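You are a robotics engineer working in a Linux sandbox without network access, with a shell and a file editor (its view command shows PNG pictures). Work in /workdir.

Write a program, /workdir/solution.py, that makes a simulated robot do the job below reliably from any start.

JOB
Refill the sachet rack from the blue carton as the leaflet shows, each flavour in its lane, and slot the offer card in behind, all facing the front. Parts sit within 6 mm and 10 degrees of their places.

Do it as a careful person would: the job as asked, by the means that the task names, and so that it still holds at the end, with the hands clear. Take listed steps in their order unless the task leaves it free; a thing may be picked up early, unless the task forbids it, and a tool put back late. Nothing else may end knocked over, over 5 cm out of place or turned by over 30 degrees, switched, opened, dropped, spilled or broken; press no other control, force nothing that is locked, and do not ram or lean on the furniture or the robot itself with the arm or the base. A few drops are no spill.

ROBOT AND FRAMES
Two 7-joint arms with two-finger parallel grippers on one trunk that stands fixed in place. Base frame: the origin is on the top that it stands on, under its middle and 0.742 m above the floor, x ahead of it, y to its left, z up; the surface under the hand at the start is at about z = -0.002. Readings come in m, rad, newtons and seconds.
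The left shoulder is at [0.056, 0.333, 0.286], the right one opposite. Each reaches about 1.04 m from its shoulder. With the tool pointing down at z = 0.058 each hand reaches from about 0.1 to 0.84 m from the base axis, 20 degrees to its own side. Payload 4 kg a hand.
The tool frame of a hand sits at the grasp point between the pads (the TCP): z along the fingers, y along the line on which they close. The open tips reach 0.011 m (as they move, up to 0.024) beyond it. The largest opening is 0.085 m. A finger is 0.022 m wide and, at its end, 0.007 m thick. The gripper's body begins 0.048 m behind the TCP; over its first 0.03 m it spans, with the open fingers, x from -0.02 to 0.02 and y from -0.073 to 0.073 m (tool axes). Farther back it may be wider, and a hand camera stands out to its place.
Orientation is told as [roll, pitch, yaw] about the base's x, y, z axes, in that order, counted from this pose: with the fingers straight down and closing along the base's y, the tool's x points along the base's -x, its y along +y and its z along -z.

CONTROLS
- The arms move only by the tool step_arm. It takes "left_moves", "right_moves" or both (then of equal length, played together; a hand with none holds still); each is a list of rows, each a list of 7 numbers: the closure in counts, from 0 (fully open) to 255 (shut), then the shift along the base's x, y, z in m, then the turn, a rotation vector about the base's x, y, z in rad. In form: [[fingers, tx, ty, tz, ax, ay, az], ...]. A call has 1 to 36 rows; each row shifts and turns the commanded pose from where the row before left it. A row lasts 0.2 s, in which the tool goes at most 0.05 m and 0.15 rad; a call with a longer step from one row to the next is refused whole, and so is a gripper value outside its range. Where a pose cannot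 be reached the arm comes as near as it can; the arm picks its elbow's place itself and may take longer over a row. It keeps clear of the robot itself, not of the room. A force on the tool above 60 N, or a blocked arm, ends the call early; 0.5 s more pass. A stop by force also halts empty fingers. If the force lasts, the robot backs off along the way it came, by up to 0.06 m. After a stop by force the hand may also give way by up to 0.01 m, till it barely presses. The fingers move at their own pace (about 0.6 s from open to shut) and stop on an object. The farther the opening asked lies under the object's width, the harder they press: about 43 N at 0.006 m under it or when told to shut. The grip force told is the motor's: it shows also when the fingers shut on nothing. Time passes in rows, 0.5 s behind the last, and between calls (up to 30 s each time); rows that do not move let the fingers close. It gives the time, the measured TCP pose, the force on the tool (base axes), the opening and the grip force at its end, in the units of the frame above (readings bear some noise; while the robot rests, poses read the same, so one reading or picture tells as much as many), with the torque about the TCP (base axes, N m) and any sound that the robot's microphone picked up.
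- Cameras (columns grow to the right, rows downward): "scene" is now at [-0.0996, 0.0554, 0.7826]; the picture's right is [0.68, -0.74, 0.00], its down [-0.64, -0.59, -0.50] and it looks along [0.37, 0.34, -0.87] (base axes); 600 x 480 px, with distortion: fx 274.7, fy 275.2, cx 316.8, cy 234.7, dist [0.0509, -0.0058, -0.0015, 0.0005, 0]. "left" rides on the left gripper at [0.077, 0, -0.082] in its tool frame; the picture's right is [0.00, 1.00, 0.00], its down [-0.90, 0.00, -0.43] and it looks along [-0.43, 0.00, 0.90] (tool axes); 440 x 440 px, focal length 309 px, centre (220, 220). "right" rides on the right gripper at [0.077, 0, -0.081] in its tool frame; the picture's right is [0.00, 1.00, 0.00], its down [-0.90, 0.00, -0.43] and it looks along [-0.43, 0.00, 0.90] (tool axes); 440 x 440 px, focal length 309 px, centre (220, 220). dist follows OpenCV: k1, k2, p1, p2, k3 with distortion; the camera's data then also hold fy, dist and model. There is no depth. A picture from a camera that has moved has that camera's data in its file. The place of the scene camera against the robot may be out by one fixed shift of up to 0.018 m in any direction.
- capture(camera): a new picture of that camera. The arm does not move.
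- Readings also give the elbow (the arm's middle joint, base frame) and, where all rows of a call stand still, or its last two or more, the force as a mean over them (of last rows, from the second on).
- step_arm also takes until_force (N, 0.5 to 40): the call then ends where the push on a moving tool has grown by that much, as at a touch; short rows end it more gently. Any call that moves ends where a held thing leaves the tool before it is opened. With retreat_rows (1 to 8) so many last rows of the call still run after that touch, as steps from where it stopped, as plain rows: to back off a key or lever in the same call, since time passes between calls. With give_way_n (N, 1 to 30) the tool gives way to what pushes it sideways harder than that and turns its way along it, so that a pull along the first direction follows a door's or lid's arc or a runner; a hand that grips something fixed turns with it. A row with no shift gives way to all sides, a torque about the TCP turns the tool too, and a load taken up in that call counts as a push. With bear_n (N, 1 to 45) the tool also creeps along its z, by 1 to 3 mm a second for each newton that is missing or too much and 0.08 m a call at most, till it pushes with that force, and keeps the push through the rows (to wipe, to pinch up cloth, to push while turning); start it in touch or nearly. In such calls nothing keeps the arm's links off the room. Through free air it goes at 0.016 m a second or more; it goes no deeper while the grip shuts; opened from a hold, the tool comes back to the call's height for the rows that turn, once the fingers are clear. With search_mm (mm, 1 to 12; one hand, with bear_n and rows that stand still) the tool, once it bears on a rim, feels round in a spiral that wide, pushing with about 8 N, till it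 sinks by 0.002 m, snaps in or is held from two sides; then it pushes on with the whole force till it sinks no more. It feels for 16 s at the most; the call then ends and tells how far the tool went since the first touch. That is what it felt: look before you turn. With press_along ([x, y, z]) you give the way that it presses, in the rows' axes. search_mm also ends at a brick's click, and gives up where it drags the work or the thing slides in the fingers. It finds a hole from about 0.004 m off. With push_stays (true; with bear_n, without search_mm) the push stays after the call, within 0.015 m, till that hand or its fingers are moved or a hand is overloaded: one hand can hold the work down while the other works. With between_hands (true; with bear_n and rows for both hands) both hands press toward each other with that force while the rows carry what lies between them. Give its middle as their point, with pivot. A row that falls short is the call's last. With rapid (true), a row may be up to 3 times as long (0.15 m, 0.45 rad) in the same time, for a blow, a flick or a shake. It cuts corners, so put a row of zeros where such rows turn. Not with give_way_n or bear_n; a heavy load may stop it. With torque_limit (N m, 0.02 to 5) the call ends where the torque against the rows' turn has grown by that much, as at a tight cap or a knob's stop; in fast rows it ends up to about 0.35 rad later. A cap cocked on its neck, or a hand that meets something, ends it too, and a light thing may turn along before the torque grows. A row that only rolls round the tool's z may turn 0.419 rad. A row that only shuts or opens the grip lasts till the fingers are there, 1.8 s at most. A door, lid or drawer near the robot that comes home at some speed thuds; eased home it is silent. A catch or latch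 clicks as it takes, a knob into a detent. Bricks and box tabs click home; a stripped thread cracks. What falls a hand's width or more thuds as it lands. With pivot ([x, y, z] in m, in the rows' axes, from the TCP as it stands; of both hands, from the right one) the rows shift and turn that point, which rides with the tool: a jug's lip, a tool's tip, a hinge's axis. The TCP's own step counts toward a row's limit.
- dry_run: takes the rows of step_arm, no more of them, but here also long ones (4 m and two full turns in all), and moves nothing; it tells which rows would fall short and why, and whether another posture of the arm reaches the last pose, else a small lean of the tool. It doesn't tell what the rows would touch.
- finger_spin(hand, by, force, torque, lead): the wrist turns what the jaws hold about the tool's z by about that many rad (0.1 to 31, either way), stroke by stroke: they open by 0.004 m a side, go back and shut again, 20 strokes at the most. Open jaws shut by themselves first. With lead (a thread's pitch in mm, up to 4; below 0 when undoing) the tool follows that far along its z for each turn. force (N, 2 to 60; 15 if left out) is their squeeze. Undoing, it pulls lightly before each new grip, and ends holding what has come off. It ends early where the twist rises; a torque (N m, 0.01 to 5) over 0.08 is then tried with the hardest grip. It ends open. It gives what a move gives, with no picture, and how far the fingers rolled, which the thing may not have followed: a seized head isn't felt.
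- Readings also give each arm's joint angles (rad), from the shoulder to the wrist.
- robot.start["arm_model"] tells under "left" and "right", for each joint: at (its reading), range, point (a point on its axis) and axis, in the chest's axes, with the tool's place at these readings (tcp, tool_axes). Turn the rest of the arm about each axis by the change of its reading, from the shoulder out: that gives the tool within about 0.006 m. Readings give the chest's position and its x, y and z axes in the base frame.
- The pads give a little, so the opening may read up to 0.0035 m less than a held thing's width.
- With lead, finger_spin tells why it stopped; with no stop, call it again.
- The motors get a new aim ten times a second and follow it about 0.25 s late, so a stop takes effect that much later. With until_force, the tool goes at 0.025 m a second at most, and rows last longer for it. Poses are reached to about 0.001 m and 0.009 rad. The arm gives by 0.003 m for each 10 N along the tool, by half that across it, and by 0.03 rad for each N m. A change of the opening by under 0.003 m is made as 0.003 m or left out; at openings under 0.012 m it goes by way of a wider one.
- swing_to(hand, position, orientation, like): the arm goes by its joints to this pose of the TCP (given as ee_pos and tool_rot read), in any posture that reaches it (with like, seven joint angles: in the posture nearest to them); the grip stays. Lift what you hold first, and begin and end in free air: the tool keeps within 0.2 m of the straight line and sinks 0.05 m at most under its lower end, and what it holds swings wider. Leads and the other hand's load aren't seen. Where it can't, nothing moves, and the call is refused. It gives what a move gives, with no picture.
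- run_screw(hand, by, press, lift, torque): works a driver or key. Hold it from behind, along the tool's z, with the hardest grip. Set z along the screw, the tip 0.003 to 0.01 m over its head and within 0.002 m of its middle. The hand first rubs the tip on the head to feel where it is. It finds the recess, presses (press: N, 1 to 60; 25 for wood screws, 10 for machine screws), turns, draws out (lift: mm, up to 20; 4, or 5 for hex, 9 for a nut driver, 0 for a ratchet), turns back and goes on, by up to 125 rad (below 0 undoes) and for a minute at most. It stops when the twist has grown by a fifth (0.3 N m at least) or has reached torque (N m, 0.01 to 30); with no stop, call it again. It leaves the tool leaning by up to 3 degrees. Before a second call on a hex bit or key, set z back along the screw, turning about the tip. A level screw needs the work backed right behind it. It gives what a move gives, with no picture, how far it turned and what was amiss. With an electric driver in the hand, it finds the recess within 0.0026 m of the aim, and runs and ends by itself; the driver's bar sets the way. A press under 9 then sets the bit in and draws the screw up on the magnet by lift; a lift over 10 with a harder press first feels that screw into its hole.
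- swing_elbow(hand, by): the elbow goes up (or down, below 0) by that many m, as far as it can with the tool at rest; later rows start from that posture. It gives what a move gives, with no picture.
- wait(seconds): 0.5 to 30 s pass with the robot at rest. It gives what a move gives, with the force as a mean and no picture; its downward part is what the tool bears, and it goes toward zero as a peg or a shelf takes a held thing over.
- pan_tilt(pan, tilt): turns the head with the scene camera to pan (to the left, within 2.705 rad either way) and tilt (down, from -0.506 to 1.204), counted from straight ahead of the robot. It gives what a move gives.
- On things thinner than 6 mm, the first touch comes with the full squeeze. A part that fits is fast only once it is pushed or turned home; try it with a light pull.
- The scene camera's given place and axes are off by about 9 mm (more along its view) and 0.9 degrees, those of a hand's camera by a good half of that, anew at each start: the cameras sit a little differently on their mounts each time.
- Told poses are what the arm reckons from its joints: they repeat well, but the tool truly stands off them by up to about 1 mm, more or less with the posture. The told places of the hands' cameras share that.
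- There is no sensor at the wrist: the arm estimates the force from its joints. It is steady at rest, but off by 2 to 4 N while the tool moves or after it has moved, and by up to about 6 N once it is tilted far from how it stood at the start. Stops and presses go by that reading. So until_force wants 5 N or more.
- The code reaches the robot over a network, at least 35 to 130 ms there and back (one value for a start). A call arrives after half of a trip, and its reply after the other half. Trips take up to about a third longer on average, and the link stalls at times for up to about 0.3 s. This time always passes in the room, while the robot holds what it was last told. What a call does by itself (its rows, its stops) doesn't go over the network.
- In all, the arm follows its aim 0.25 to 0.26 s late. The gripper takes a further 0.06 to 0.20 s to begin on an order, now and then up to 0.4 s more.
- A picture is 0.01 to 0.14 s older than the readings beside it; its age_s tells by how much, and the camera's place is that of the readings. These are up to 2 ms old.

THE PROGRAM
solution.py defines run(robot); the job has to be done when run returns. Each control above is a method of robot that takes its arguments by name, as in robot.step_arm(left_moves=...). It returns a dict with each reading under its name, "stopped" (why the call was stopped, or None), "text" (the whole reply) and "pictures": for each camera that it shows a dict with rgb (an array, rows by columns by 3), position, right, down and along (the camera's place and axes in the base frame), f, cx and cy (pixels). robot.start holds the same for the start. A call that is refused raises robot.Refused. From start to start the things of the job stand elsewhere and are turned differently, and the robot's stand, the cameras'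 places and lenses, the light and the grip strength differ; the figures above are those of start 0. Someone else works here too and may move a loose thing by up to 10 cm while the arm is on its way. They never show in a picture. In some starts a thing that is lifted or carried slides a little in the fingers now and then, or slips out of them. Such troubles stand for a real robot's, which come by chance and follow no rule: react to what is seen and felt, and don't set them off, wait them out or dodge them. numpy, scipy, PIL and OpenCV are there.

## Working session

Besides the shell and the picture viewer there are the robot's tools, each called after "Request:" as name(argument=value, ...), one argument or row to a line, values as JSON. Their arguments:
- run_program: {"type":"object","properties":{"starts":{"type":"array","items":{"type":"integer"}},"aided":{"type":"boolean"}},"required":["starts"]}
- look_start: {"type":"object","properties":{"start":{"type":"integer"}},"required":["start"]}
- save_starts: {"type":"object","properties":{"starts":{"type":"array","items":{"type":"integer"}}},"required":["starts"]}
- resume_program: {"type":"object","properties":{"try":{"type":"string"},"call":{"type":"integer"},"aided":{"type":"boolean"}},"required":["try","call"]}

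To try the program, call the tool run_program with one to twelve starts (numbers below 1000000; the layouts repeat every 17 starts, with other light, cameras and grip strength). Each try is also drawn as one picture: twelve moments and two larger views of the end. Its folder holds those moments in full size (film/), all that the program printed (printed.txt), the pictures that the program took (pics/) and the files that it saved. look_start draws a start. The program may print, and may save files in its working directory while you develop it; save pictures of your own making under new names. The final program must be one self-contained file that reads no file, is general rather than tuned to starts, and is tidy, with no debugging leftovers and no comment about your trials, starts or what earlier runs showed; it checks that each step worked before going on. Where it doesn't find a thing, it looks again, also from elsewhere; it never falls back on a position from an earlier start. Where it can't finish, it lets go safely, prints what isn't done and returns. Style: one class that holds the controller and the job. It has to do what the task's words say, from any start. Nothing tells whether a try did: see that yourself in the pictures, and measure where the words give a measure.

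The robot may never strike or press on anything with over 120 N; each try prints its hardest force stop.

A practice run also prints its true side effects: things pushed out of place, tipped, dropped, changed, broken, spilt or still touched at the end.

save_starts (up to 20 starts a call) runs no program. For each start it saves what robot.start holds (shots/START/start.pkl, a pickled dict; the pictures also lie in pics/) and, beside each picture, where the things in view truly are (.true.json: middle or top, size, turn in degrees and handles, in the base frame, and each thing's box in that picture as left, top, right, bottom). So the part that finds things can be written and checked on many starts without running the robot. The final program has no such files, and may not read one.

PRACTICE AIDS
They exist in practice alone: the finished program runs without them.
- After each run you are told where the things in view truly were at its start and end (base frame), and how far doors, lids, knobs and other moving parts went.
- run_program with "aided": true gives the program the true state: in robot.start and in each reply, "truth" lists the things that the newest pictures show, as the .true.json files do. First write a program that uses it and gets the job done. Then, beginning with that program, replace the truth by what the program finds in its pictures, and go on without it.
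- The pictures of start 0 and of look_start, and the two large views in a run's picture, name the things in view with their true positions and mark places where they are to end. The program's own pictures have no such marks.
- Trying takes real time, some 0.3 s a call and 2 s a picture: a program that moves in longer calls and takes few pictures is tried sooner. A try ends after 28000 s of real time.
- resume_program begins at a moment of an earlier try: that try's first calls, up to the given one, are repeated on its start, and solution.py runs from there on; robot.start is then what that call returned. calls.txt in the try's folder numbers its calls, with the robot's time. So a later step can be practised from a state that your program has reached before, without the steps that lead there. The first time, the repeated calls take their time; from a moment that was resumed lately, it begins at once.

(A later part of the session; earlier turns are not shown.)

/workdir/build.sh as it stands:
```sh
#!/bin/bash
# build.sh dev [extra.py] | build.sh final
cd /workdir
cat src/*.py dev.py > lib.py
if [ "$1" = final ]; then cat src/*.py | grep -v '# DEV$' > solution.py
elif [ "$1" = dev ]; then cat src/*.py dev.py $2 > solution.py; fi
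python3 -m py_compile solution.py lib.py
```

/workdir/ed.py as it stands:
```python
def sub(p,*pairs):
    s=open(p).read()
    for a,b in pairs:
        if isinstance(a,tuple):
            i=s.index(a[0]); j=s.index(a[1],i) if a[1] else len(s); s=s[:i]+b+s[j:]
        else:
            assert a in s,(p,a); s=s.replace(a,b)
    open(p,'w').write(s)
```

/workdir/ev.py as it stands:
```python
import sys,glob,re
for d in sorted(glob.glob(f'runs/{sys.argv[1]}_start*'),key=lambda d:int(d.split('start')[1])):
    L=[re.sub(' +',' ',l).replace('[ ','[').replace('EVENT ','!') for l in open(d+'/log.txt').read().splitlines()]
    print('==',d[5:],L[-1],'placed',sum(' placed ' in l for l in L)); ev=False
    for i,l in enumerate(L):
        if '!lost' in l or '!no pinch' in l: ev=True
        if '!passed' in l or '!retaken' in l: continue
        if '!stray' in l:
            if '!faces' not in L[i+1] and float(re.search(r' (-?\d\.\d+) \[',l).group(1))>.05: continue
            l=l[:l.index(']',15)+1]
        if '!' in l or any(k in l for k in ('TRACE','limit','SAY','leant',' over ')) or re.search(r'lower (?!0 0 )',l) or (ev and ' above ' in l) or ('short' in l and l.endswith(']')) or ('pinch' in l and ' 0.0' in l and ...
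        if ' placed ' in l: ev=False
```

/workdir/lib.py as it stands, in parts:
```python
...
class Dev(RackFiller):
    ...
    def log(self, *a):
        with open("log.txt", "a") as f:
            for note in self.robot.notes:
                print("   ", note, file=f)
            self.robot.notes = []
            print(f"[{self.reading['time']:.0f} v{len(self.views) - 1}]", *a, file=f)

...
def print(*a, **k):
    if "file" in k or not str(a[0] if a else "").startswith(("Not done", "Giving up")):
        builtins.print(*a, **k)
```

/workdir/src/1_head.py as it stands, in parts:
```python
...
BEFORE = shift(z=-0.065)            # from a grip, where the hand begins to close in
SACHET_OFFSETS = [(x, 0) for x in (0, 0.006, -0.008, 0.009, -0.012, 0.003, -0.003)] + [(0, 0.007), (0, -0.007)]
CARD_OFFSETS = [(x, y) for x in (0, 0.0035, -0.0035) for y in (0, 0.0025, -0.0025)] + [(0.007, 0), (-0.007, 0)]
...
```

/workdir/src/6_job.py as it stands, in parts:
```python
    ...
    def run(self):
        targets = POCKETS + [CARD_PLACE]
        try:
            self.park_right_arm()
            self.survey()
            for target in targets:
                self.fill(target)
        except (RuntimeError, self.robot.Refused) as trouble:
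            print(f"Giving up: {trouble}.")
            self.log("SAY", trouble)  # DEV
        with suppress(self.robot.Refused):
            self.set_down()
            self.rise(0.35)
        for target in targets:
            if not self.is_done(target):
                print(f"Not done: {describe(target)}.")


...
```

```bash
cd /workdir && python3 - <<'EOF'
import glob,re
for f in sorted(glob.glob('runs/0*/log.txt')):
    if int(f[5:8])>=30: continue
    L=open(f).read().splitlines(); resc=False; seq=[]
    for l in L+[' placed ']:
        if 'EVENT plan' in l: resc=True
        m=re.search(r'lower (\S+) (\S+) (\S+) (\S+)\s+true-est \[(.*?)\] yaw (\S+) tilt (\S+)',l)
        if m: seq.append(f"{float(m[1])*1e3:.0f},{float(m[2])*1e3:.0f}:{'x' if float(m[3])>.033 else 'OK'}({m[5].split()[0]},{m[5].split()[1]},t{m[7].split('/')[0]})"); nm=m[4]
        if ' placed ' in l or 'EVENT stray' in l or '] card ' in l or '] taken' in l:
            if len(seq)>1: print(f[5:-8],nm,'R' if resc else 'M',' '.join(seq))
            seq=[]
            if ' placed ' in l: resc=False
EOF
```

```text
010_start13 lime M 0,0:x(3.4,0.,t2) 3,0:x(3.7,0.8,t4) -3,0:x(4.3,0.1,t5)
010_start13 offe M 0,0:x(-1.6,-0.4,t0) 0,2:x(-1.1,-0.9,t0) 0,-2:x(-1.,-0.2,t0) 3,0:x(-1.3,0.2,t0) -3,0:x(-0.8,-0.7,t0)
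010_start19 offe M 0,0:x(0.5,-0.1,t0) 0,2:x(0.7,1.1,t0) 0,-2:x(0.,0.5,t0) 3,0:x(0.7,0.7,t0) -3,0:x(0.4,0.5,t0)
017_start27 corn M 0,0:OK(1.,0.4,t0) 0,0:OK(0.7,-0.7,t0) 0,0:OK(-0.1,0.5,t0) 0,0:OK(0.2,-0.9,t1)
020_start22 corn R 0,0:x(5.5,0.4,t175) 6,0:x(5.1,0.3,t176) -8,0:OK(4.2,0.8,t176)
021_start10 sea R 0,0:x(-4.9,0.5,t4) 6,0:OK(-4.5,0.2,t3)
021_start10 offe M 0,0:OK(-0.5,-1.2,t1) 0,2:OK(-1.3,-0.5,t1) 0,-2:OK(-0.7,-0.4,t1) 4,0:OK(-0.4,-0.9,t1) 4,2:OK(-1.,-1.,t1) 4,-2:OK(-1.2,-0.6,t2) -4,0:OK(-0.7,-1.1,t1) -4,2:OK(-0.6,-0.6,t1) -4,-2:OK(-0.9,-0.9,t1) 7,0:OK(-0.9,-1.3,t1) -7,0:OK(-0.8,-0.8,t1)
021_start12 offe M 0,0:OK(0.4,-0.7,t1) 0,2:OK(0.2,-0.9,t1) 0,-2:OK(0.1,-0.1,t1) 4,0:OK(-0.2,-0.7,t1) 4,2:OK(0.9,-0.4,t2) 4,-2:OK(0.8,-0.1,t1) -4,0:OK(0.5,-0.1,t1) -4,2:OK(0.3,-0.4,t1) -4,-2:OK(0.4,-0.8,t1) 7,0:OK(0.2,-0.2,t1) -7,0:OK(0.2,0.2,t2)
021_start9 offe M 0,0:OK(-1.7,-0.9,t2) 0,2:OK(-0.1,-1.3,t1) 0,-2:OK(-0.3,-1.1,t0) 4,0:OK(-0.,-1.4,t0) 4,2:OK(0.2,-0.7,t0) 4,-2:OK(0.4,-1.4,t0) -4,0:OK(0.3,-1.3,t0) -4,2:OK(0.6,-0.6,t0) -4,-2:OK(1.,-1.,t0) 7,0:OK(0.8,-1.1,t0) -7,0:OK(0.5,-0.9,t0)
022_start3 corn R 0,0:x(-0.4,-0.3,t9) 6,0:OK(1.4,-0.2,t5)
025_start12 corn R 0,0:x(-5.3,-1.4,t176) 6,0:OK(-5.5,-1.1,t177)
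028_start7 corn R 0,0:x(5.4,-0.3,t1) 0,0:x(6.1,-0.4,t1) 6,0:x(5.7,-0.8,t1) -8,0:OK(6.,0.2,t1)
029_start11 lime R 0,0:x(-1.5,0.3,t3) 0,0:x(-2.,-0.1,t4) 6,0:OK(-1.6,-0.8,t3)
029_start2 sea R 0,0:x(-3.3,0.6,t4) 0,0:x(-4.9,1.1,t9) 6,0:x(-4.9,0.9,t10) -8,0:x(-5.5,0.2,t10) 9,0:x(-5.9,0.3,t11) -12,0:x(-4.9,0.1,t11) 3,0:x(-5.1,0.5,t12) -3,0:x(-5.9,0.4,t12) 0,7:x(-6.2,0.4,t12) 0,-7:x(-5.9,0.2,t13)
```

```bash
cd /workdir && python3 - <<'EOF'
from ed import sub
sub('src/1_head.py',
 ("(0, 0.006, -0.008, 0.009, -0.012, 0.003, -0.003)", "(0, 0.007, -0.008, 0.014, -0.015, 0.003, -0.003)"))
EOF
./build.sh dev x_drop.py; cat src/2_vision.py
```

```text
# ---------------------------------------------------------------- pictures

def balanced(rgb):
    """The picture scaled so that the pale counter comes out neutral and near 1."""
    rgb = np.asarray(rgb, np.float32)
    pixels = rgb[::4, ::4].reshape(-1, 3) + 1
    floor = pixels.min(1)
    pale = pixels[(floor >= np.percentile(floor, 78)) & (floor <= np.percentile(floor, 97))]
    return cv2.GaussianBlur(rgb / np.median(pale, axis=0), (0, 0), 0.6)


def hsv(rgb):
    rgb = np.asarray(rgb, np.float32)
    return np.moveaxis(cv2.cvtColor(rgb.reshape(-1, 1, 3), cv2.COLOR_RGB2HSV).reshape(rgb.shape), -1, 0)


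def hue_within(hue, low, high):
    return (hue - low) % 360 < high - low


def has_flavour(rgb, flavour):
    hue, saturation, value = hsv(rgb)
    return hue_within(hue, *HUES[flavour]) & (saturation > 0.17) & (value > 0.15)


def covered(rgb):
    """From 0 where the pale counter shows to 1 where something dark or coloured does."""
    return np.clip((0.62 - 2.5 * rgb.min(-1) + 1.5 * rgb.max(-1)) / 0.3, 0, 1)


def looks_like(rgb, name):
    hue, saturation, value = hsv(cv2.GaussianBlur(rgb, (0, 0), 1.0))
    if name == "rack":
        return (value < 0.62) & (saturation * value < 0.1)
    if name == "carton":
        return (saturation > 0.3) & ~hue_within(hue, 110, 190)
    return hue_within(hue, 10, 58) & (saturation > 0.25) & (value > 0.25)


def project(view, points, camera=None):
    """Pixel columns and rows of points; far outside the picture for those behind it."""
    camera = view.camera if camera is None else camera
    local = (np.asarray(points) - camera[:3, 3]) @ camera[:3, :3]
    flat = local[..., :2] / np.maximum(local[..., 2:], 1e-3)
    r2 = np.minimum((flat ** 2).sum(-1, keepdims=True), 4)
    return flat * (1 + view.dist[0] * r2 + view.dist[1] * r2 ** 2) * view.focal + view.centre


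def in_frame(view, pixels, border=4):
    return ((pixels >= border) & (pixels < np.array(view.rgb.shape[1::-1]) - border)).all(-1)


def sample(image, pixels):
    """The image's values at an array of (column, row) positions."""
    flat = np.clip(pixels, -1e4, 1e4).astype(np.float32).reshape(-1, 2)
    padded = np.resize(flat, (len(flat) // 512 + 1, 512, 2))
    values = cv2.remap(image, padded, None, cv2.INTER_LINEAR)
    return values.reshape(-1, *image.shape[2:])[:len(flat)].reshape(pixels.shape[:-1] + image.shape[2:])


def in_sight(view, points, solids):
    """Which points lie in the picture with no solid and no part of the hand before them."""
    seen = in_frame(view, project(view, points))
    for pose, corners in [*solids, *view.hand]:
        seen &= crossing(view.camera[:3, 3], points, pose, corners) >= 1
    return seen


def outline(view, model, pose, others):
    """The model's visible outline: own points, their pixels and the inward normals there."""
    eye = view.camera[:3, 3]
    points, tangents, normals_a, normals_b = np.split(model.edges, 4, axis=1)
    to_eye = apply(inv(pose), eye) - points
    sees_a, sees_b = (to_eye * normals_a).sum(1) > 0, (to_eye * normals_b).sum(1) > 0
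    world = apply(pose, points)
    own = np.min([crossing(eye, world, pose, grown(s, -4e-4)) for s in model.solids], axis=0)
    keep = (sees_a | sees_b) & (own >= 1) if model.ink is None else (sees_a != sees_b) & np.isinf(own)
    keep &= in_sight(view, world, others)
    points, pixels = points[keep], project(view, world[keep])
    along = unit(project(view, apply(pose, points + 1e-3 * tangents[keep])) - pixels)
    across = along[:, ::-1] * (-1, 1)
    inside = project(view, apply(pose, points - 1e-3 * (normals_a + normals_b)[keep])) - pixels
    return points, pixels, across * np.sign((across * inside).sum(1, keepdims=True))


def match_edges(view, model, pose, others, reach):
    """For each outline point, the picture's strongest fitting edge within reach pixels."""
    points, pixels, across = outline(view, model, pose, others)
    steps = np.arange(-reach - 1.5, reach + 1.51, 0.5)
    spots = pixels[:, None] + steps[:, None] * across[:, None]
    along = (across[:, ::-1] * (-1, 1))[:, None]
    colours = np.mean([sample(view.rgb, spots + k * along) for k in (-2, -1, 0, 1, 2)], axis=0)
    change = colours[:, 4:] + colours[:, 3:-1] - colours[:, 1:-3] - colours[:, :-4]
    strength = norm(change, axis=2) * 0.7 if model.ink is None else change @ model.ink
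    peak = strength.argmax(1)
    inner = np.clip(peak, 1, strength.shape[1] - 2)
    before, best, after = (strength[np.arange(len(inner)), inner + k] for k in (-1, 0, 1))
    offset = steps[2:-2][inner] + 0.25 * (before - after) / np.minimum(before - 2 * best + after, -1e-6)
    return SimpleNamespace(points=points, pixels=pixels + offset[:, None] * across, across=across,
                           found=(peak == inner) & (best > 0.13))


def misfit(view, matches, pose, camera=None):
    """How many pixels each outline point lies off its matched edge."""
    return ((project(view, apply(pose, matches.points), camera) - matches.pixels) * matches.across).sum(1)


def best_offset(view, model, pose, others, mask, offsets):
    """Of the pose's nudges in offsets, the one that lays the outline best on a mask's border."""
    points, _, across = outline(view, model, pose, others)
    if not len(points):
        return pose
    smooth = cv2.GaussianBlur(mask.astype(np.float32), (0, 0), 1.0)
    dx, dy = cv2.Sobel(smooth, cv2.CV_32F, 1, 0), cv2.Sobel(smooth, cv2.CV_32F, 0, 1)
    turned = np.einsum("kij,nj->kni", Rotation.from_rotvec(offsets[:, 3:]).as_matrix(), points)
    pixels = project(view, apply(pose, turned + offsets[:, None, :3]))
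    sectors = np.round(np.arctan2(across[:, 1], across[:, 0]) * 8 / np.pi) % 16
    score = np.zeros(len(offsets))
    for sector in np.unique(sectors):
        rise = dx * float(np.cos(sector * np.pi / 8)) + dy * float(np.sin(sector * np.pi / 8))
        score += sample(cv2.GaussianBlur(np.maximum(rise, 0), (0, 0), 1.5), pixels[:, sectors == sector]).sum(1)
    return pose @ nudge(offsets[score.argmax()])


def fit_pose(views, model, pose, others, freedom, reaches=(5, 3, 2)):
    """The pose laid on the pictures' edges; freedom is how far each of its six parts may be off."""
    freedom = np.array(freedom, float)
    amount = np.zeros(6)
    for reach in reaches:
        matched = [match_edges(view, model, pose @ nudge(amount * freedom), others, reach) for view in views]

        def residuals(trial):
            moved = pose @ nudge(trial * freedom)
            return np.concatenate([trial] + [misfit(v, m, moved)[m.found] for v, m in zip(views, matched)])

        amount = least_squares(residuals, amount, loss="soft_l1", f_scale=reach / 6, max_nfev=12).x
    return pose @ nudge(amount * freedom)


def support(view, model, pose, others):
    """The share of the outline that lies on edges, in all and in its weaker direction."""
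    matches = match_edges(view, model, pose, others, 2.5)
    good = matches.found & (abs(misfit(view, matches, pose)) < 1.3)
    found, possible = (normals.T @ normals for normals in (matches.across[good], matches.across))
    return SimpleNamespace(share=good.sum() / max(len(good), 20), weaker_count=eigvalsh(found)[0],
                           weaker_share=eigvalsh(found + np.eye(2), possible + np.eye(2))[0])


def likely_poses(view, name, counter, shoulder, count=3):
    """Rough poses within the arm's reach where a patch has the thing's colour and footprint."""
    cell = 0.008
    half_x, half_y, height = MODELS[name].outline
    ticks = np.arange(-0.85, 0.85, cell)
    ground = grid(ticks + shoulder[0], ticks + shoulder[1], [counter + height])
    patch = sample(looks_like(view.rgb, name).astype(np.float32), project(view, ground)) - 0.5
    plan = (patch * in_sight(view, ground, [])).reshape(len(ticks), -1).astype(np.float32)
    yaws = np.radians(np.arange(0, 180, 6))
    scores = []
    for yaw in yaws:
        local = abs(apply(turn(z=-yaw), grid(span(25 * cell, 51), span(25 * cell, 51), [0])))
        beyond = np.maximum(local[:, 0] - half_x, local[:, 1] - half_y)
        inside, rim = beyond < 0, (beyond > 0.008) & (beyond < 0.035)
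        scores.append(cv2.filter2D(plan, -1, (inside / inside.sum() - rim / rim.sum()).reshape(51, 51)))
    best, best_yaw = np.max(scores, axis=0).ravel(), yaws[np.argmax(scores, axis=0).ravel()]
    best[norm((ground - shoulder)[:, :2], axis=1) > 0.75] = 0
    poses = []
    while len(poses) < count and best.max() > 0.35:
        spot = ground[best.argmax()]
        poses.append(shift(spot[0], spot[1], counter) @ turn(z=best_yaw[best.argmax()]))
        best[norm(ground - spot, axis=1) < 0.05] = 0
    return poses


def face_points(side, flat, corners=SACHET):
    """Points on the front (side -1) or back (side 1), which bulge; flat holds x and z, 1 at the edge."""
    return np.c_[flat[:, 0], side * np.prod(1 - flat ** 4, axis=1), flat[:, 1]] * corners[1]


def face_colours(views, pose, others, corners=SACHET, part=UPPER_FACE):
    """For each view that shows enough of it, the colours on a part of the front, masked where hidden."""
    points = apply(pose, face_points(-1, part, corners))
    colours = [np.ma.array(sample(view.rgb, project(view, points)),
                           mask=np.repeat(~in_sight(view, points, others), 3)) for view in views
               if unit(points.mean(0) - view.camera[:3, 3]) @ pose[:3, 1] > 0.25]
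    return [seen for seen in colours if seen[:, 0].count() > 50]


def visible(*colours):
    return np.vstack([seen.compressed().reshape(-1, 3) for seen in colours])


def flavour_share(colours, flavour):
    return has_flavour(visible(*colours), flavour).mean()


def print_contrast(colours):
    """High on a sachet's front, which pictures a cracker, and low on its plain back."""
    return np.mean([np.ma.log((seen[:, 0] + 0.03) / (seen[:, 1] + 0.03)).std() for seen in colours])


def print_match(colours, is_front):
    """How well a whole face shows a front's yellow cracker and checked stripe, or a back's two pale labels."""
    usual = np.ma.median(np.ma.stack(colours), axis=0)
    seen = ~np.ma.getmaskarray(usual)[:, 0]
    (x, z), (hue, saturation, _) = WHOLE_FACE[seen].T, hsv(usual.data[seen])
    if is_front:
        yellow = -2 * np.log(abs(wrap(np.radians(hue - 45))) + 0.1)
        moments = np.cov(yellow, (np.hypot(x - 0.15, 1.6 * (z - 0.38)) < 0.5) - 0.5 * (x < -0.65))
    else:
        pale = -2 * np.minimum(saturation, 0.3)
        moments = np.cov(pale, (abs(abs(x) - 0.42) < 0.32) & (abs(z + 0.42) < 0.3))
    return moments[0, 1] * np.sqrt(seen.mean() / np.prod(moments.diagonal() + 0.01))


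def sachet_evidence(view, flavour, solids, lookalikes, carton, cardboard):
    """Per pixel: how much its colour speaks for a stray sachet, and how far off the known things are."""
    hue, saturation, value = hsv(view.rgb)
    pixels = grid(*(np.arange(0.5, size, 2) for size in hue.shape))[:, ::-1]
    rays = apply(view.camera, unit(np.c_[(pixels - view.centre) / view.focal, np.ones(len(pixels))]))

    def distance(boxes):
        nearest = np.min([crossing(view.camera[:3, 3], rays, *solid) for solid in boxes], axis=0)
        halved = np.minimum(nearest, FAR).reshape(len(hue) // 2, -1)
        return cv2.resize(halved, hue.shape[::-1], interpolation=cv2.INTER_NEAREST)

    depth = distance(solids + view.hand)
    explained = distance(lookalikes) < np.minimum(depth + 0.005, FAR)
    vivid = saturation > np.where(distance([(carton, CARTON)]) < FAR, cardboard + 0.13, 0.3)
    baked = hue_within(hue, 8, 58) & vivid & (value > 0.2)
    own = has_flavour(view.rgb, flavour) & (baked if flavour == "corn" else saturation * value > 0.08)
    disc = cv2.getStructuringElement(cv2.MORPH_ELLIPSE, (25, 25))
    enclosed = cv2.morphologyEx(own.astype(np.uint8), cv2.MORPH_CLOSE, disc) > 0
    vote = np.select([own & ~explained, own, enclosed, baked], [1, 0, -0.15, -0.4], -1)
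    return np.dstack([vote, depth]).astype(np.float32)


def votes(view, evidence, points):
    vote, depth = np.moveaxis(sample(evidence, project(view, points)), -1, 0)
    return vote * (norm(points - view.camera[:3, 3], axis=-1) < depth) - 0.1 * (depth == 0)


def fit_stray(views, evidence, route):
    """The pose in which a sachet covers most evidence, best near a route on the counter; and its score."""
    random = np.random.default_rng(0)
    flat = 2 * ((np.arange(144)[:, None] + 0.5) * (89 / 144, 1 / 144) % 1) - 1
    surface, along_x, along_z = (np.vstack([face_points(side, flat + step) for side in (-1, 1)])
                                 for step in ((0, 0), (1e-4, 0), (0, 1e-4)))
    areas = np.cross(along_z - surface, along_x - surface) * np.sign(surface[:, 1:2])
    areas /= abs(areas[:, 1]).sum() / 2

    def remoteness(points):
        return np.clip(5 * (norm(points[:, None, :2] - route[:, :2], axis=2).min(1) - 0.2), 0, 0.2)

    def scores(poses, strictness):
        points = surface @ poses[:, :3, :3].transpose(0, 2, 1) + poses[:, None, :3, 3]
        total = -20 * np.maximum(route[0, 2] - 0.002 - points[..., 2].min(1), 0) - remoteness(poses[:, :3, 3])
        for view, seen in zip(views, evidence):
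            facing = np.einsum("ki,kij->kj", unit(view.camera[:3, 3] - poses[:, :3, 3]), poses[:, :3, :3]) @ areas.T
            vote = votes(view, seen, points)
            total += (np.maximum(facing, 0) * np.maximum(vote, strictness * vote)).sum(1) / len(views)
        return total

    cells = route.mean(0) + grid(span(0.42, 85), span(0.42, 85), np.arange(0.008, 0.22, 0.01))
    backing = np.mean([votes(view, seen, cells) for view, seen in zip(views, evidence)], axis=0)
    seeds = cells[np.argsort(remoteness(cells) - backing)[:300]]
    poses = nudges(np.c_[random.choice(seeds, 4000), Rotation.from_quat(random.normal(size=(4000, 4))).as_rotvec()])
    best = scores(poses, 0.3)
    for spread in np.geomspace(1, 0.05, 20):
        kept = poses[np.argsort(-best)[:int(50 * spread)]]
        noise = random.normal(size=(800 // len(kept), 6)) * spread * (0.012, 0.008, 0.012, 0.2, 0.4, 0.3)
        trials = kept[:, None] @ nudges(np.vstack([np.zeros(6), noise]))
        score = scores(trials.reshape(-1, 4, 4), 1 - 0.7 * spread).reshape(len(kept), -1)
        poses, best = trials[np.arange(len(kept)), score.argmax(1)], score.max(1)
    return poses[best.argmax()], best.max()
```

Request:
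run_program(
  starts=[5,7,20],
  aided=true,
)

```text
start 5: the program ran to its end; ended at 748 s after 388 calls; force stops 0; side effects: none; picture: runs/034_start5/film.png
truly, at the start (base frame, m): sachet rack middle [0.33, 0.409, 0.055], turned -130.0 degrees; corn cracker sachet middle [0.386, 0.731, 0.059], turned -125.0 degrees; lime biscuit sachet middle [0.337, 0.66, 0.059], turned -125.0 degrees; sea salt cracker sachet middle [0.419, 0.708, 0.059], turned 55.0 degrees; lime biscuit sachet middle [0.452, 0.685, 0.059], turned -125.0 degrees; corn cracker sachet middle [0.403, 0.614, 0.059], turned 55.0 degrees; sea salt cracker sachet middle [0.436, 0.591, 0.059], turned -125.0 degrees; sea salt cracker sachet middle [0.518, 0.639, 0.059], turned -125.0 degrees; corn cracker sachet middle [0.469, 0.569, 0.059], turned -125.0 degrees; lime biscuit sachet middle [0.551, 0.616, 0.059], turned 55.0 degrees; offer card middle [0.091, 0.161, 0.1], turned -111.0 degrees; sachet rack leaflet middle [0.537, 0.112, 0.126], turned -110.0 degrees; plum cracker sachet middle [0.37, 0.637, 0.059], turned -125.0 degrees; plum cracker sachet middle [0.485, 0.662, 0.059], turned -125.0 degrees; blue refill carton middle [0.444, 0.638, 0.025], turned -125.0 degrees
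truly, at the end (base frame, m): sachet rack middle [0.33, 0.409, 0.055], turned -130.0 degrees; corn cracker sachet middle [0.32, 0.418, 0.105], turned -130.0 degrees; lime biscuit sachet middle [0.34, 0.512, 0.085], turned -130.0 degrees; sea salt cracker sachet middle [0.301, 0.323, 0.125], turned -130.0 degrees; lime biscuit sachet middle [0.375, 0.483, 0.105], turned -130.0 degrees; corn cracker sachet middle [0.355, 0.389, 0.125], turned -130.0 degrees; sea salt cracker sachet middle [0.229, 0.379, 0.085], turned -130.0 degrees; sea salt cracker sachet middle [0.264, 0.351, 0.105], turned -130.0 degrees; corn cracker sachet middle [0.285, 0.446, 0.085], turned -130.0 degrees; lime biscuit sachet middle [0.41, 0.454, 0.125], turned -130.0 degrees; offer card middle [0.389, 0.36, 0.164], turned -130.0 degrees; plum cracker sachet middle [0.37, 0.637, 0.059], turned -125.0 degrees; sachet rack leaflet middle [0.537, 0.112, 0.126], turned -110.0 degrees; plum cracker sachet middle [0.485, 0.662, 0.059], turned -125.0 degrees; blue refill carton middle [0.444, 0.638, 0.025], turned -125.0 degrees

start 7: the program ran to its end; ended at 832 s after 421 calls; force stops 0; side effects: none; picture: runs/034_start7/film.png
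truly, at the start (base frame, m): sachet rack middle [0.304, 0.375, 0.057], turned -117.0 degrees; corn cracker sachet middle [0.362, 0.742, 0.061], turned -122.0 degrees; lime biscuit sachet middle [0.316, 0.67, 0.061], turned -122.0 degrees; sea salt cracker sachet middle [0.395, 0.721, 0.061], turned 58.0 degrees; lime biscuit sachet middle [0.429, 0.7, 0.061], turned -122.0 degrees; corn cracker sachet middle [0.383, 0.627, 0.061], turned 58.0 degrees; sea salt cracker sachet middle [0.417, 0.606, 0.061], turned -122.0 degrees; sea salt cracker sachet middle [0.497, 0.657, 0.061], turned -122.0 degrees; corn cracker sachet middle [0.451, 0.584, 0.061], turned -122.0 degrees; lime biscuit sachet middle [0.531, 0.635, 0.061], turned 58.0 degrees; offer card middle [0.13, 0.157, 0.102], turned -136.0 degrees; plum cracker sachet middle [0.349, 0.648, 0.061], turned -122.0 degrees; sachet rack leaflet middle [0.525, 0.179, 0.128], turned -124.0 degrees; plum cracker sachet middle [0.463, 0.678, 0.061], turned -122.0 degrees; blue refill carton middle [0.423, 0.653, 0.027], turned -122.0 degrees; card holder middle [0.128, 0.159, 0.011], turned -136.0 degrees
truly, at the end (base frame, m): sachet rack middle [0.304, 0.375, 0.057], turned -117.0 degrees; corn cracker sachet middle [0.292, 0.379, 0.107], turned -117.0 degrees; lime biscuit sachet middle [0.292, 0.477, 0.087], turned -117.0 degrees; sea salt cracker sachet middle [0.297, 0.282, 0.127], turned -117.0 degrees; lime biscuit sachet middle [0.331, 0.456, 0.107], turned -117.0 degrees; corn cracker sachet middle [0.334, 0.358, 0.127], turned -117.0 degrees; sea salt cracker sachet middle [0.213, 0.322, 0.087], turned -117.0 degrees; sea salt cracker sachet middle [0.256, 0.304, 0.107], turned -117.0 degrees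; corn cracker sachet middle [0.252, 0.399, 0.087], turned -117.0 degrees; lime biscuit sachet middle [0.371, 0.436, 0.127], turned -117.0 degrees; offer card middle [0.373, 0.34, 0.166], turned -117.0 degrees; sachet rack leaflet middle [0.531, 0.171, 0.128], turned -126.0 degrees

start 20: the program ran to its end; ended at 740 s after 384 calls; force stops 0; side effects: none; picture: runs/034_start20/film.png
truly, at the start (base frame, m): sachet rack middle [0.437, 0.376, 0.055], turned -138.0 degrees; corn cracker sachet middle [0.642, 0.647, 0.06], turned -148.0 degrees; lime biscuit sachet middle [0.569, 0.601, 0.06], turned -148.0 degrees; sea salt cracker sachet middle [0.663, 0.613, 0.06], turned 32.0 degrees; lime biscuit sachet middle [0.684, 0.58, 0.06], turned -148.0 degrees; corn cracker sachet middle [0.612, 0.534, 0.06], turned 32.0 degrees; sea salt cracker sachet middle [0.633, 0.5, 0.06], turned -148.0 degrees; sea salt cracker sachet middle [0.727, 0.512, 0.06], turned -148.0 degrees; corn cracker sachet middle [0.655, 0.466, 0.06], turned -148.0 degrees; lime biscuit sachet middle [0.749, 0.478, 0.06], turned 32.0 degrees; offer card middle [0.188, 0.182, 0.1], turned -168.0 degrees; sachet rack leaflet middle [0.521, 0.016, 0.127], turned -128.0 degrees; plum cracker sachet middle [0.59, 0.567, 0.06], turned -148.0 degrees; card holder middle [0.187, 0.184, 0.009], turned -168.0 degrees; blue refill carton middle [0.659, 0.54, 0.025], turned -148.0 degrees; plum cracker sachet middle [0.706, 0.546, 0.06], turned -148.0 degrees
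truly, at the end (base frame, m): sachet rack middle [0.437, 0.376, 0.055], turned -138.0 degrees; corn cracker sachet middle [0.427, 0.385, 0.106], turned -138.0 degrees; lime biscuit sachet middle [0.462, 0.478, 0.086], turned -138.0 degrees; sea salt cracker sachet middle [0.393, 0.292, 0.126], turned -138.0 degrees; lime biscuit sachet middle [0.493, 0.442, 0.106], turned -138.0 degrees; corn cracker sachet middle [0.457, 0.35, 0.126], turned -138.0 degrees; sea salt cracker sachet middle [0.332, 0.359, 0.086], turned -138.0 degrees; sea salt cracker sachet middle [0.363, 0.328, 0.106], turned -138.0 degrees; corn cracker sachet middle [0.397, 0.419, 0.086], turned -138.0 degrees; lime biscuit sachet middle [0.523, 0.411, 0.126], turned -138.0 degrees; offer card middle [0.487, 0.321, 0.164], turned -138.0 degrees; plum cracker sachet middle [0.59, 0.568, 0.06], turned -148.0 degrees; sachet rack leaflet middle [0.521, 0.016, 0.127], turned -128.0 degrees; plum cracker sachet middle [0.705, 0.546, 0.06], turned -148.0 degrees; blue refill carton middle [0.658, 0.54, 0.025], turned -148.0 degrees
```

```bash
cd /workdir && python3 ev.py 034 | cut -c1-150
```

```text
== 034_start5 [748 v98] END cpu 72.2 placed 9
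  [66 v13] !lost [-0.192 0.016 0.26 ]
  [98 v23] !stray sea salt 0.61 [-0.184 0.136 0.009]
  [98 v23] !faces [-0.11 -0.05 0.04 0.7 ] sea true-est [0.7 -1.2 0.6] yaw 0.5 tilt 90/88
  [98 v23] !plan 0.0852 tilt [15. 105.] [0. 0.009 0.027]
  [129 v23] pinch left 0.0607 11.2 [0.001 0.001 0.003]
  [135 v23] !helping [0.001 0. -0.048] [90. 90.] 0.015
  [192 v24] above sea true-est [-2.7 -1.1 -1.8] yaw -0.3 tilt 1/0
  [208 v26] !faces [-0.55 -0.09 0.01 0.8 ] sea true-est [-2.3 -0.9 1.4] yaw -0.3 tilt 0/0
  [260 v30] !lost [-0.253 0.036 0.261]
  [289 v40] !stray lime 0.6 [-0.2 0.117 0.01 ]
  [289 v40] !faces [-0.49 -0.25 0.07 0.76] lime true-est [-0.4 -0.6 0.7] yaw 0.3 tilt 90/89
  [289 v40] !drag [0.05 0. 0. 0. 0. 0. ] 0.064
  [349 v50] !stray lime 0.65 [-0.227 0.15 0.008]
  [349 v50] !faces [-0.51 -0.25 0.1 0.72] lime true-est [1.4 1.8 -0. ] yaw 0.1 tilt 90/88
  [349 v50] !plan 0.0852 tilt [15. 75.] [0. -0.009 -0.027]
  [386 v50] pinch left 0.0611 10.1 [0. 0.001 0.003]
  [392 v50] !helping [-0.013 0. -0.025] [103. 150.] 0.009
  [458 v51] above lime true-est [-2.5 -0.6 3.7] yaw -0.4 tilt 5/0
  [469 v53] !faces [-0.68 -0.17 0.16 0.69] lime true-est [2.1 -0.1 1.4] yaw -0.3 tilt 0/0
  [510 v57] !lost [-0.283 -0.162 0.238]
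  [535 v67] !stray corn 0.17 [-0.282 -0.164 0.064]
  [535 v67] !faces [-0.09 0.14 0.25 0.42] corn true-est [-1.6 2.2 3.2] yaw 0.3 tilt 0/2
  [535 v67] !stands ('carton', -0.043, -0.1) 1.0
  [563 v69] above corn true-est [-0.6 -0.3 1.8] yaw -0.1 tilt 0/0
  [659 v80] !track carton 0.67 0.29 [0.2 -0.6 0. ] err [-0.4 -1.3 -1.9] yaw 0.30
  [672 v86] !track carton 0.66 0.27 [0.2 -0.2 0. ] err [-0.5 -1.3 -1.9] yaw 0.31
== 034_start7 [832 v93] END cpu 69.3 placed 9
  [97 v16] !lost [-0.196 0.017 0.261]
  [134 v26] !stray corn 0.08 [-0.145 0.079 0.039]
  [134 v26] !faces [-0.42 -0.42 0.27 0.54] corn true-est [-0.7 1.8 -0.7] yaw 141.3 tilt 90/93
  [134 v26] !plan 0.034 tilt [4. 90.] [0.013 0. 0.048]
  [166 v26] !helping [0.013 0. -0. ] [135. 135.] 0.016
  [236 v27] above corn true-est [-1.5 -0.1 -2. ] yaw -0.3 tilt 4/0
  [246 v29] !faces [-0.4 -0.27 0.24 0.92] corn true-est [2.5 0. 1. ] yaw 0.6 tilt 0/0
  [263 v30] !lost [-0.211 0.045 0.263]
  [294 v40] !stray lime 0.41 [-0.001 0.158 0.009]
  [294 v40] !faces [-0.23 -0. 0.01 0.4 ] lime true-est [-0. -0.2 -2.5] yaw 0.1 tilt 90/93
  [294 v40] !plan 0.0852 tilt [45. 45.] [0. 0.003 0.022]
   !moved sachet rack leaflet [0.525, 0.179, 0.128] -124.0 -> [0.53, 0.172, 0.128] -126.0
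  [325 v40] !blocked left
  [363 v50] !stray lime 0.45 [-0. 0.157 0.009]
  [363 v50] !faces [-0.26 -0.01 0.03 0.42] lime true-est [0.2 -0.2 -1.1] yaw -1.6 tilt 90/91
  [363 v50] !plan 0.0852 tilt [45. 45.] [0. 0.003 0.022]
  [391 v50] pinch left 0.0608 8.9 [0.001 0. 0.003]
  [398 v50] !helping [0.012 0. -0.024] [90. 90.] 0.019
  [462 v51] above lime true-est [2.8 1. -12.2] yaw -0.4 tilt 1/0
  [472 v53] !faces [-0.62 -0.39 0.14 0.86] lime true-est [2.3 0. 1. ] yaw 0.6 tilt 0/0
  [485 v54] !lost [-0.339 0.045 0.237]
  [512 v64] !stray sea salt 0.14 [-0.322 0.048 0.1 ]
  [512 v64] !faces [-0.25 0.25 0.32 1.11] sea true-est [3.2 1.5 -1.5] yaw 1.4 tilt 28/31
  [512 v64] !plan 0.034 tilt [17. 15.] [0. 0. 0.]
   !moved blue refill carton [0.423, 0.653, 0.027] -122.0 -> [0.421, 0.654, 0.027] -122.0
  [540 v64] !helping [0.014 0. -0.024] [90. 75.] 0.015
  [600 v65] above sea true-est [3.4 -0.4 -0.5] yaw 0.5 tilt 2/0
  [613 v66] above sea true-est [3.8 -0.8 -0.3] yaw 0.6 tilt 4/0
  [617 v66] above sea true-est [4.3 -1.2 -0.1] yaw -0.5 tilt 7/0
  [619 v66] lower 0.007 0 0.0493 sea true-est [4.7 -0.7 0.7] yaw -0.5 tilt 8/0
  [620 v66] above sea true-est [4.7 -1.4 0.9] yaw -0.5 tilt 8/0
  [622 v66] lower -0.008 0 0.0458 sea true-est [6. -1.4 1.2] yaw -0.5 tilt 10/0
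  [623 v66] above sea true-est [6.1 -1.1 1. ] yaw -0.5 tilt 9/0
  [625 v66] lower 0.014 0 0.0488 sea true-est [5.7 -1.3 1.2] yaw 0.5 tilt 11/0
  [627 v66] above sea true-est [5.9 -1.5 2. ] yaw 0.5 tilt 10/0
  [630 v66] lower -0.015 0 0.0201 sea true-est [6.6 -0.5 1.9] yaw -0.5 tilt 11/0
  [639 v68] !faces [-0.42 -0.23 -0.16 0.72] sea true-est [-1.3 -1.8 1. ] yaw 0.6 tilt 0/0
== 034_start20 [740 v95] END cpu 73.4 placed 9
  [96 v17] !lost [-0.226 0.007 0.261]
  [125 v27] !stray corn 0.37 [-0.249 -0.02 0.106]
  [125 v27] !faces [-0.18 0. 0. 0.38] corn true-est [-2.8 -1.8 1. ] yaw 3.3 tilt 25/30
  [125 v27] !plan 0.0852 tilt [13. 30.] [0. 0.001 0.023]
  [152 v27] pinch left 0.0621 16.7 [0.001 -0. 0.001]
  [157 v27] !helping [-0.012 0. -0.024] [90. 90.] 0.022
  [225 v28] above corn true-est [0.1 -1. -3.8] yaw -0.3 tilt 0/0
  [235 v30] !faces [-0.45 0. 0.04 0.87] corn true-est [0.1 -1.8 2.6] yaw -0.1 tilt 0/0
  [252 v31] !lost [-0.257 0.099 0.264]
  [270 v37] short [0.041 0.005 0.001] [-0. 0. 0.] [0.082, 1.122, -0.03, 0.04, 0.6, 1.778, -0.801] []
  [281 v41] !stray lime 0.41 [-0.414 0.317 0.008]
  [281 v41] !faces [-0.36 -0.22 0.06 0.71] lime true-est [1.9 2.9 1.4] yaw -1.2 tilt 90/94
  [281 v41] !plan 0.0852 tilt [45. 45.] [0. -0.003 0.022]
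  [315 v41] pinch left 0.0609 10.6 [0.001 0. 0.003]
  [323 v41] !helping [0.012 0. -0.024] [90. 90.] 0.019
  [348 v41] short [-0. -0. -0.001] [0.01 0.04 0.04] [0.326, -0.417, 0.464, 1.948, -0.728, 1.297, -2.63] []
  [393 v42] above lime true-est [4.9 -0.2 -8.8] yaw -0.0 tilt 3/0
  [404 v43] above lime true-est [6.6 -0.4 -8.4] yaw -0.0 tilt 6/0
  [407 v43] above lime true-est [6.4 -0.9 -8. ] yaw 0.1 tilt 5/0
  [409 v43] lower 0.007 0 0.0602 lime true-est [5.5 -0.5 -7.6] yaw -0.0 tilt 4/0
  [410 v43] above lime true-est [6. -0.4 -8. ] yaw -0.0 tilt 4/0
  [414 v43] lower -0.008 0 0.0125 lime true-est [5.6 -0.9 -7.9] yaw -0.0 tilt 4/0
  [420 v45] !faces [-0.6 -0.1 0.06 0.72] lime true-est [0. -1.3 2.6] yaw -0.1 tilt 0/0
  [435 v46] !lost [-0.262 0.058 0.264]
  [460 v56] !stray sea salt 0.11 [-0.309 0.09 0.069]
  [460 v56] !faces [-0.1 -0.03 0.02 0.38] sea true-est [2.7 2.2 -0.3] yaw -0.3 tilt 0/2
  [460 v56] !stands ('carton', -0.043, 0.06) 1.0
  [489 v58] above sea true-est [1.1 -0.8 2.5] yaw -0.3 tilt 0/0
  [591 v69] !lost [-0.223 0.079 0.167]
  [621 v79] !stray corn 0.23 [-0.224 0.078 0.077]
  [621 v79] !faces [-0.06 -0.05 0.13 0.22] corn true-est [2.9 -0.3 -8.6] yaw -4.4 tilt 0/6
  [621 v79] !stands ('carton', 0.043, 0.06) 1.0
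  [652 v81] above corn true-est [2.1 -0.5 1.9] yaw 0.1 tilt 0/0
```

```bash
cd /workdir && python3 - <<'EOF'
from ed import sub
sub('src/6_job.py', ("except (RuntimeError, self.robot.Refused) as trouble:", "except (RuntimeError, ValueError, self.robot.Refused) as trouble:"))
EOF
./build.sh final; awk 'length>120{print FILENAME": "FNR": "length}' solution.py; grep -n -E "DEV|self\.log|check_held|check_loose|truth|open\(" solution.py; python3 -m pyflakes solution.py 2>&1 | head; wc solution.py; ls runs/034_start5; cat runs/018_start38/printed.txt | head -5 | cut -c1-300; grep -n "#" solution.py | grep -v -- "-----" | cut -c1-170
```

```text
python3.13: No module named pyflakes
 1354  8247 70428 solution.py
calls.txt
film
film.png
log.txt
pics
printed.txt
solution.py
views.pkl
142:CRACKER = box(0.03, (-0.011, -0.006), (-0.008, 0.052))      # pictured on each front
143:UPPER_FACE = grid(span(0.84, 24), np.linspace(0.39, 0.9, 12))     # x and z, 1 at the edge
150:POCKET_WALLS = box(0.0435, 0.0125, (-0.0615, -0.0095))       # from a sachet's seat
151:COUNTER, WALL = box(2, 2, (-1, 0)), box(2, (0.45, 1), 1)     # from the rack, as are the zones
158:# A place where something stands upright: in which thing, where in it, and how deep.
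160:POCKETS = [Socket("rack", x, y, floor, 0.052)       # in the order of filling
167:# What stands in a socket: "card" or a flavour, and its pose from the proper seat there.
171:# "ink" weighs red, green and blue so that the thing stands out from what is behind it.
210:         box((0.02, 0.105), 0.03, (-0.135, -0.083))]        # with the camera, in the tool frame
214:HOVER = 0.025                       # of an item's foot over the rim that it goes into
217:MEETING = (0.33, 0.1, 0.41)         # where the hands pass a sachet between them
218:WAITING = (0.33, 0.36, 0.38)        # where the left hand keeps out of the way meanwhile
219:BEFORE = shift(z=-0.065)            # from a grip, where the hand begins to close in
260:STRAY_GRIPS = [(FACE_GRIPS, 0.034, JAWS_ON_FACES), (FACE_GRIPS, 0.022, JAWS_ON_FACES),       # opening, closing
577:        self.mount = np.eye(4)      # the left camera's true place, from its told one
578:        self.counter = 0.0          # its height
579:        self.cardboard = 0.45       # the saturation of the carton's brown insert, in the left camera
580:        self.things = {}            # name: pose
581:        self.lanes = {}             # a lane's x: its flavour
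582:        self.standing = {}          # socket: item
583:        self.held = None            # the item in the left hand, with its pose in the tool frame
584:        self.last_known = None      # the last known pose of the item that is being moved
657:            # The wrist sticks a little, so its aim is mostly the pose asked and not the pose read.
```

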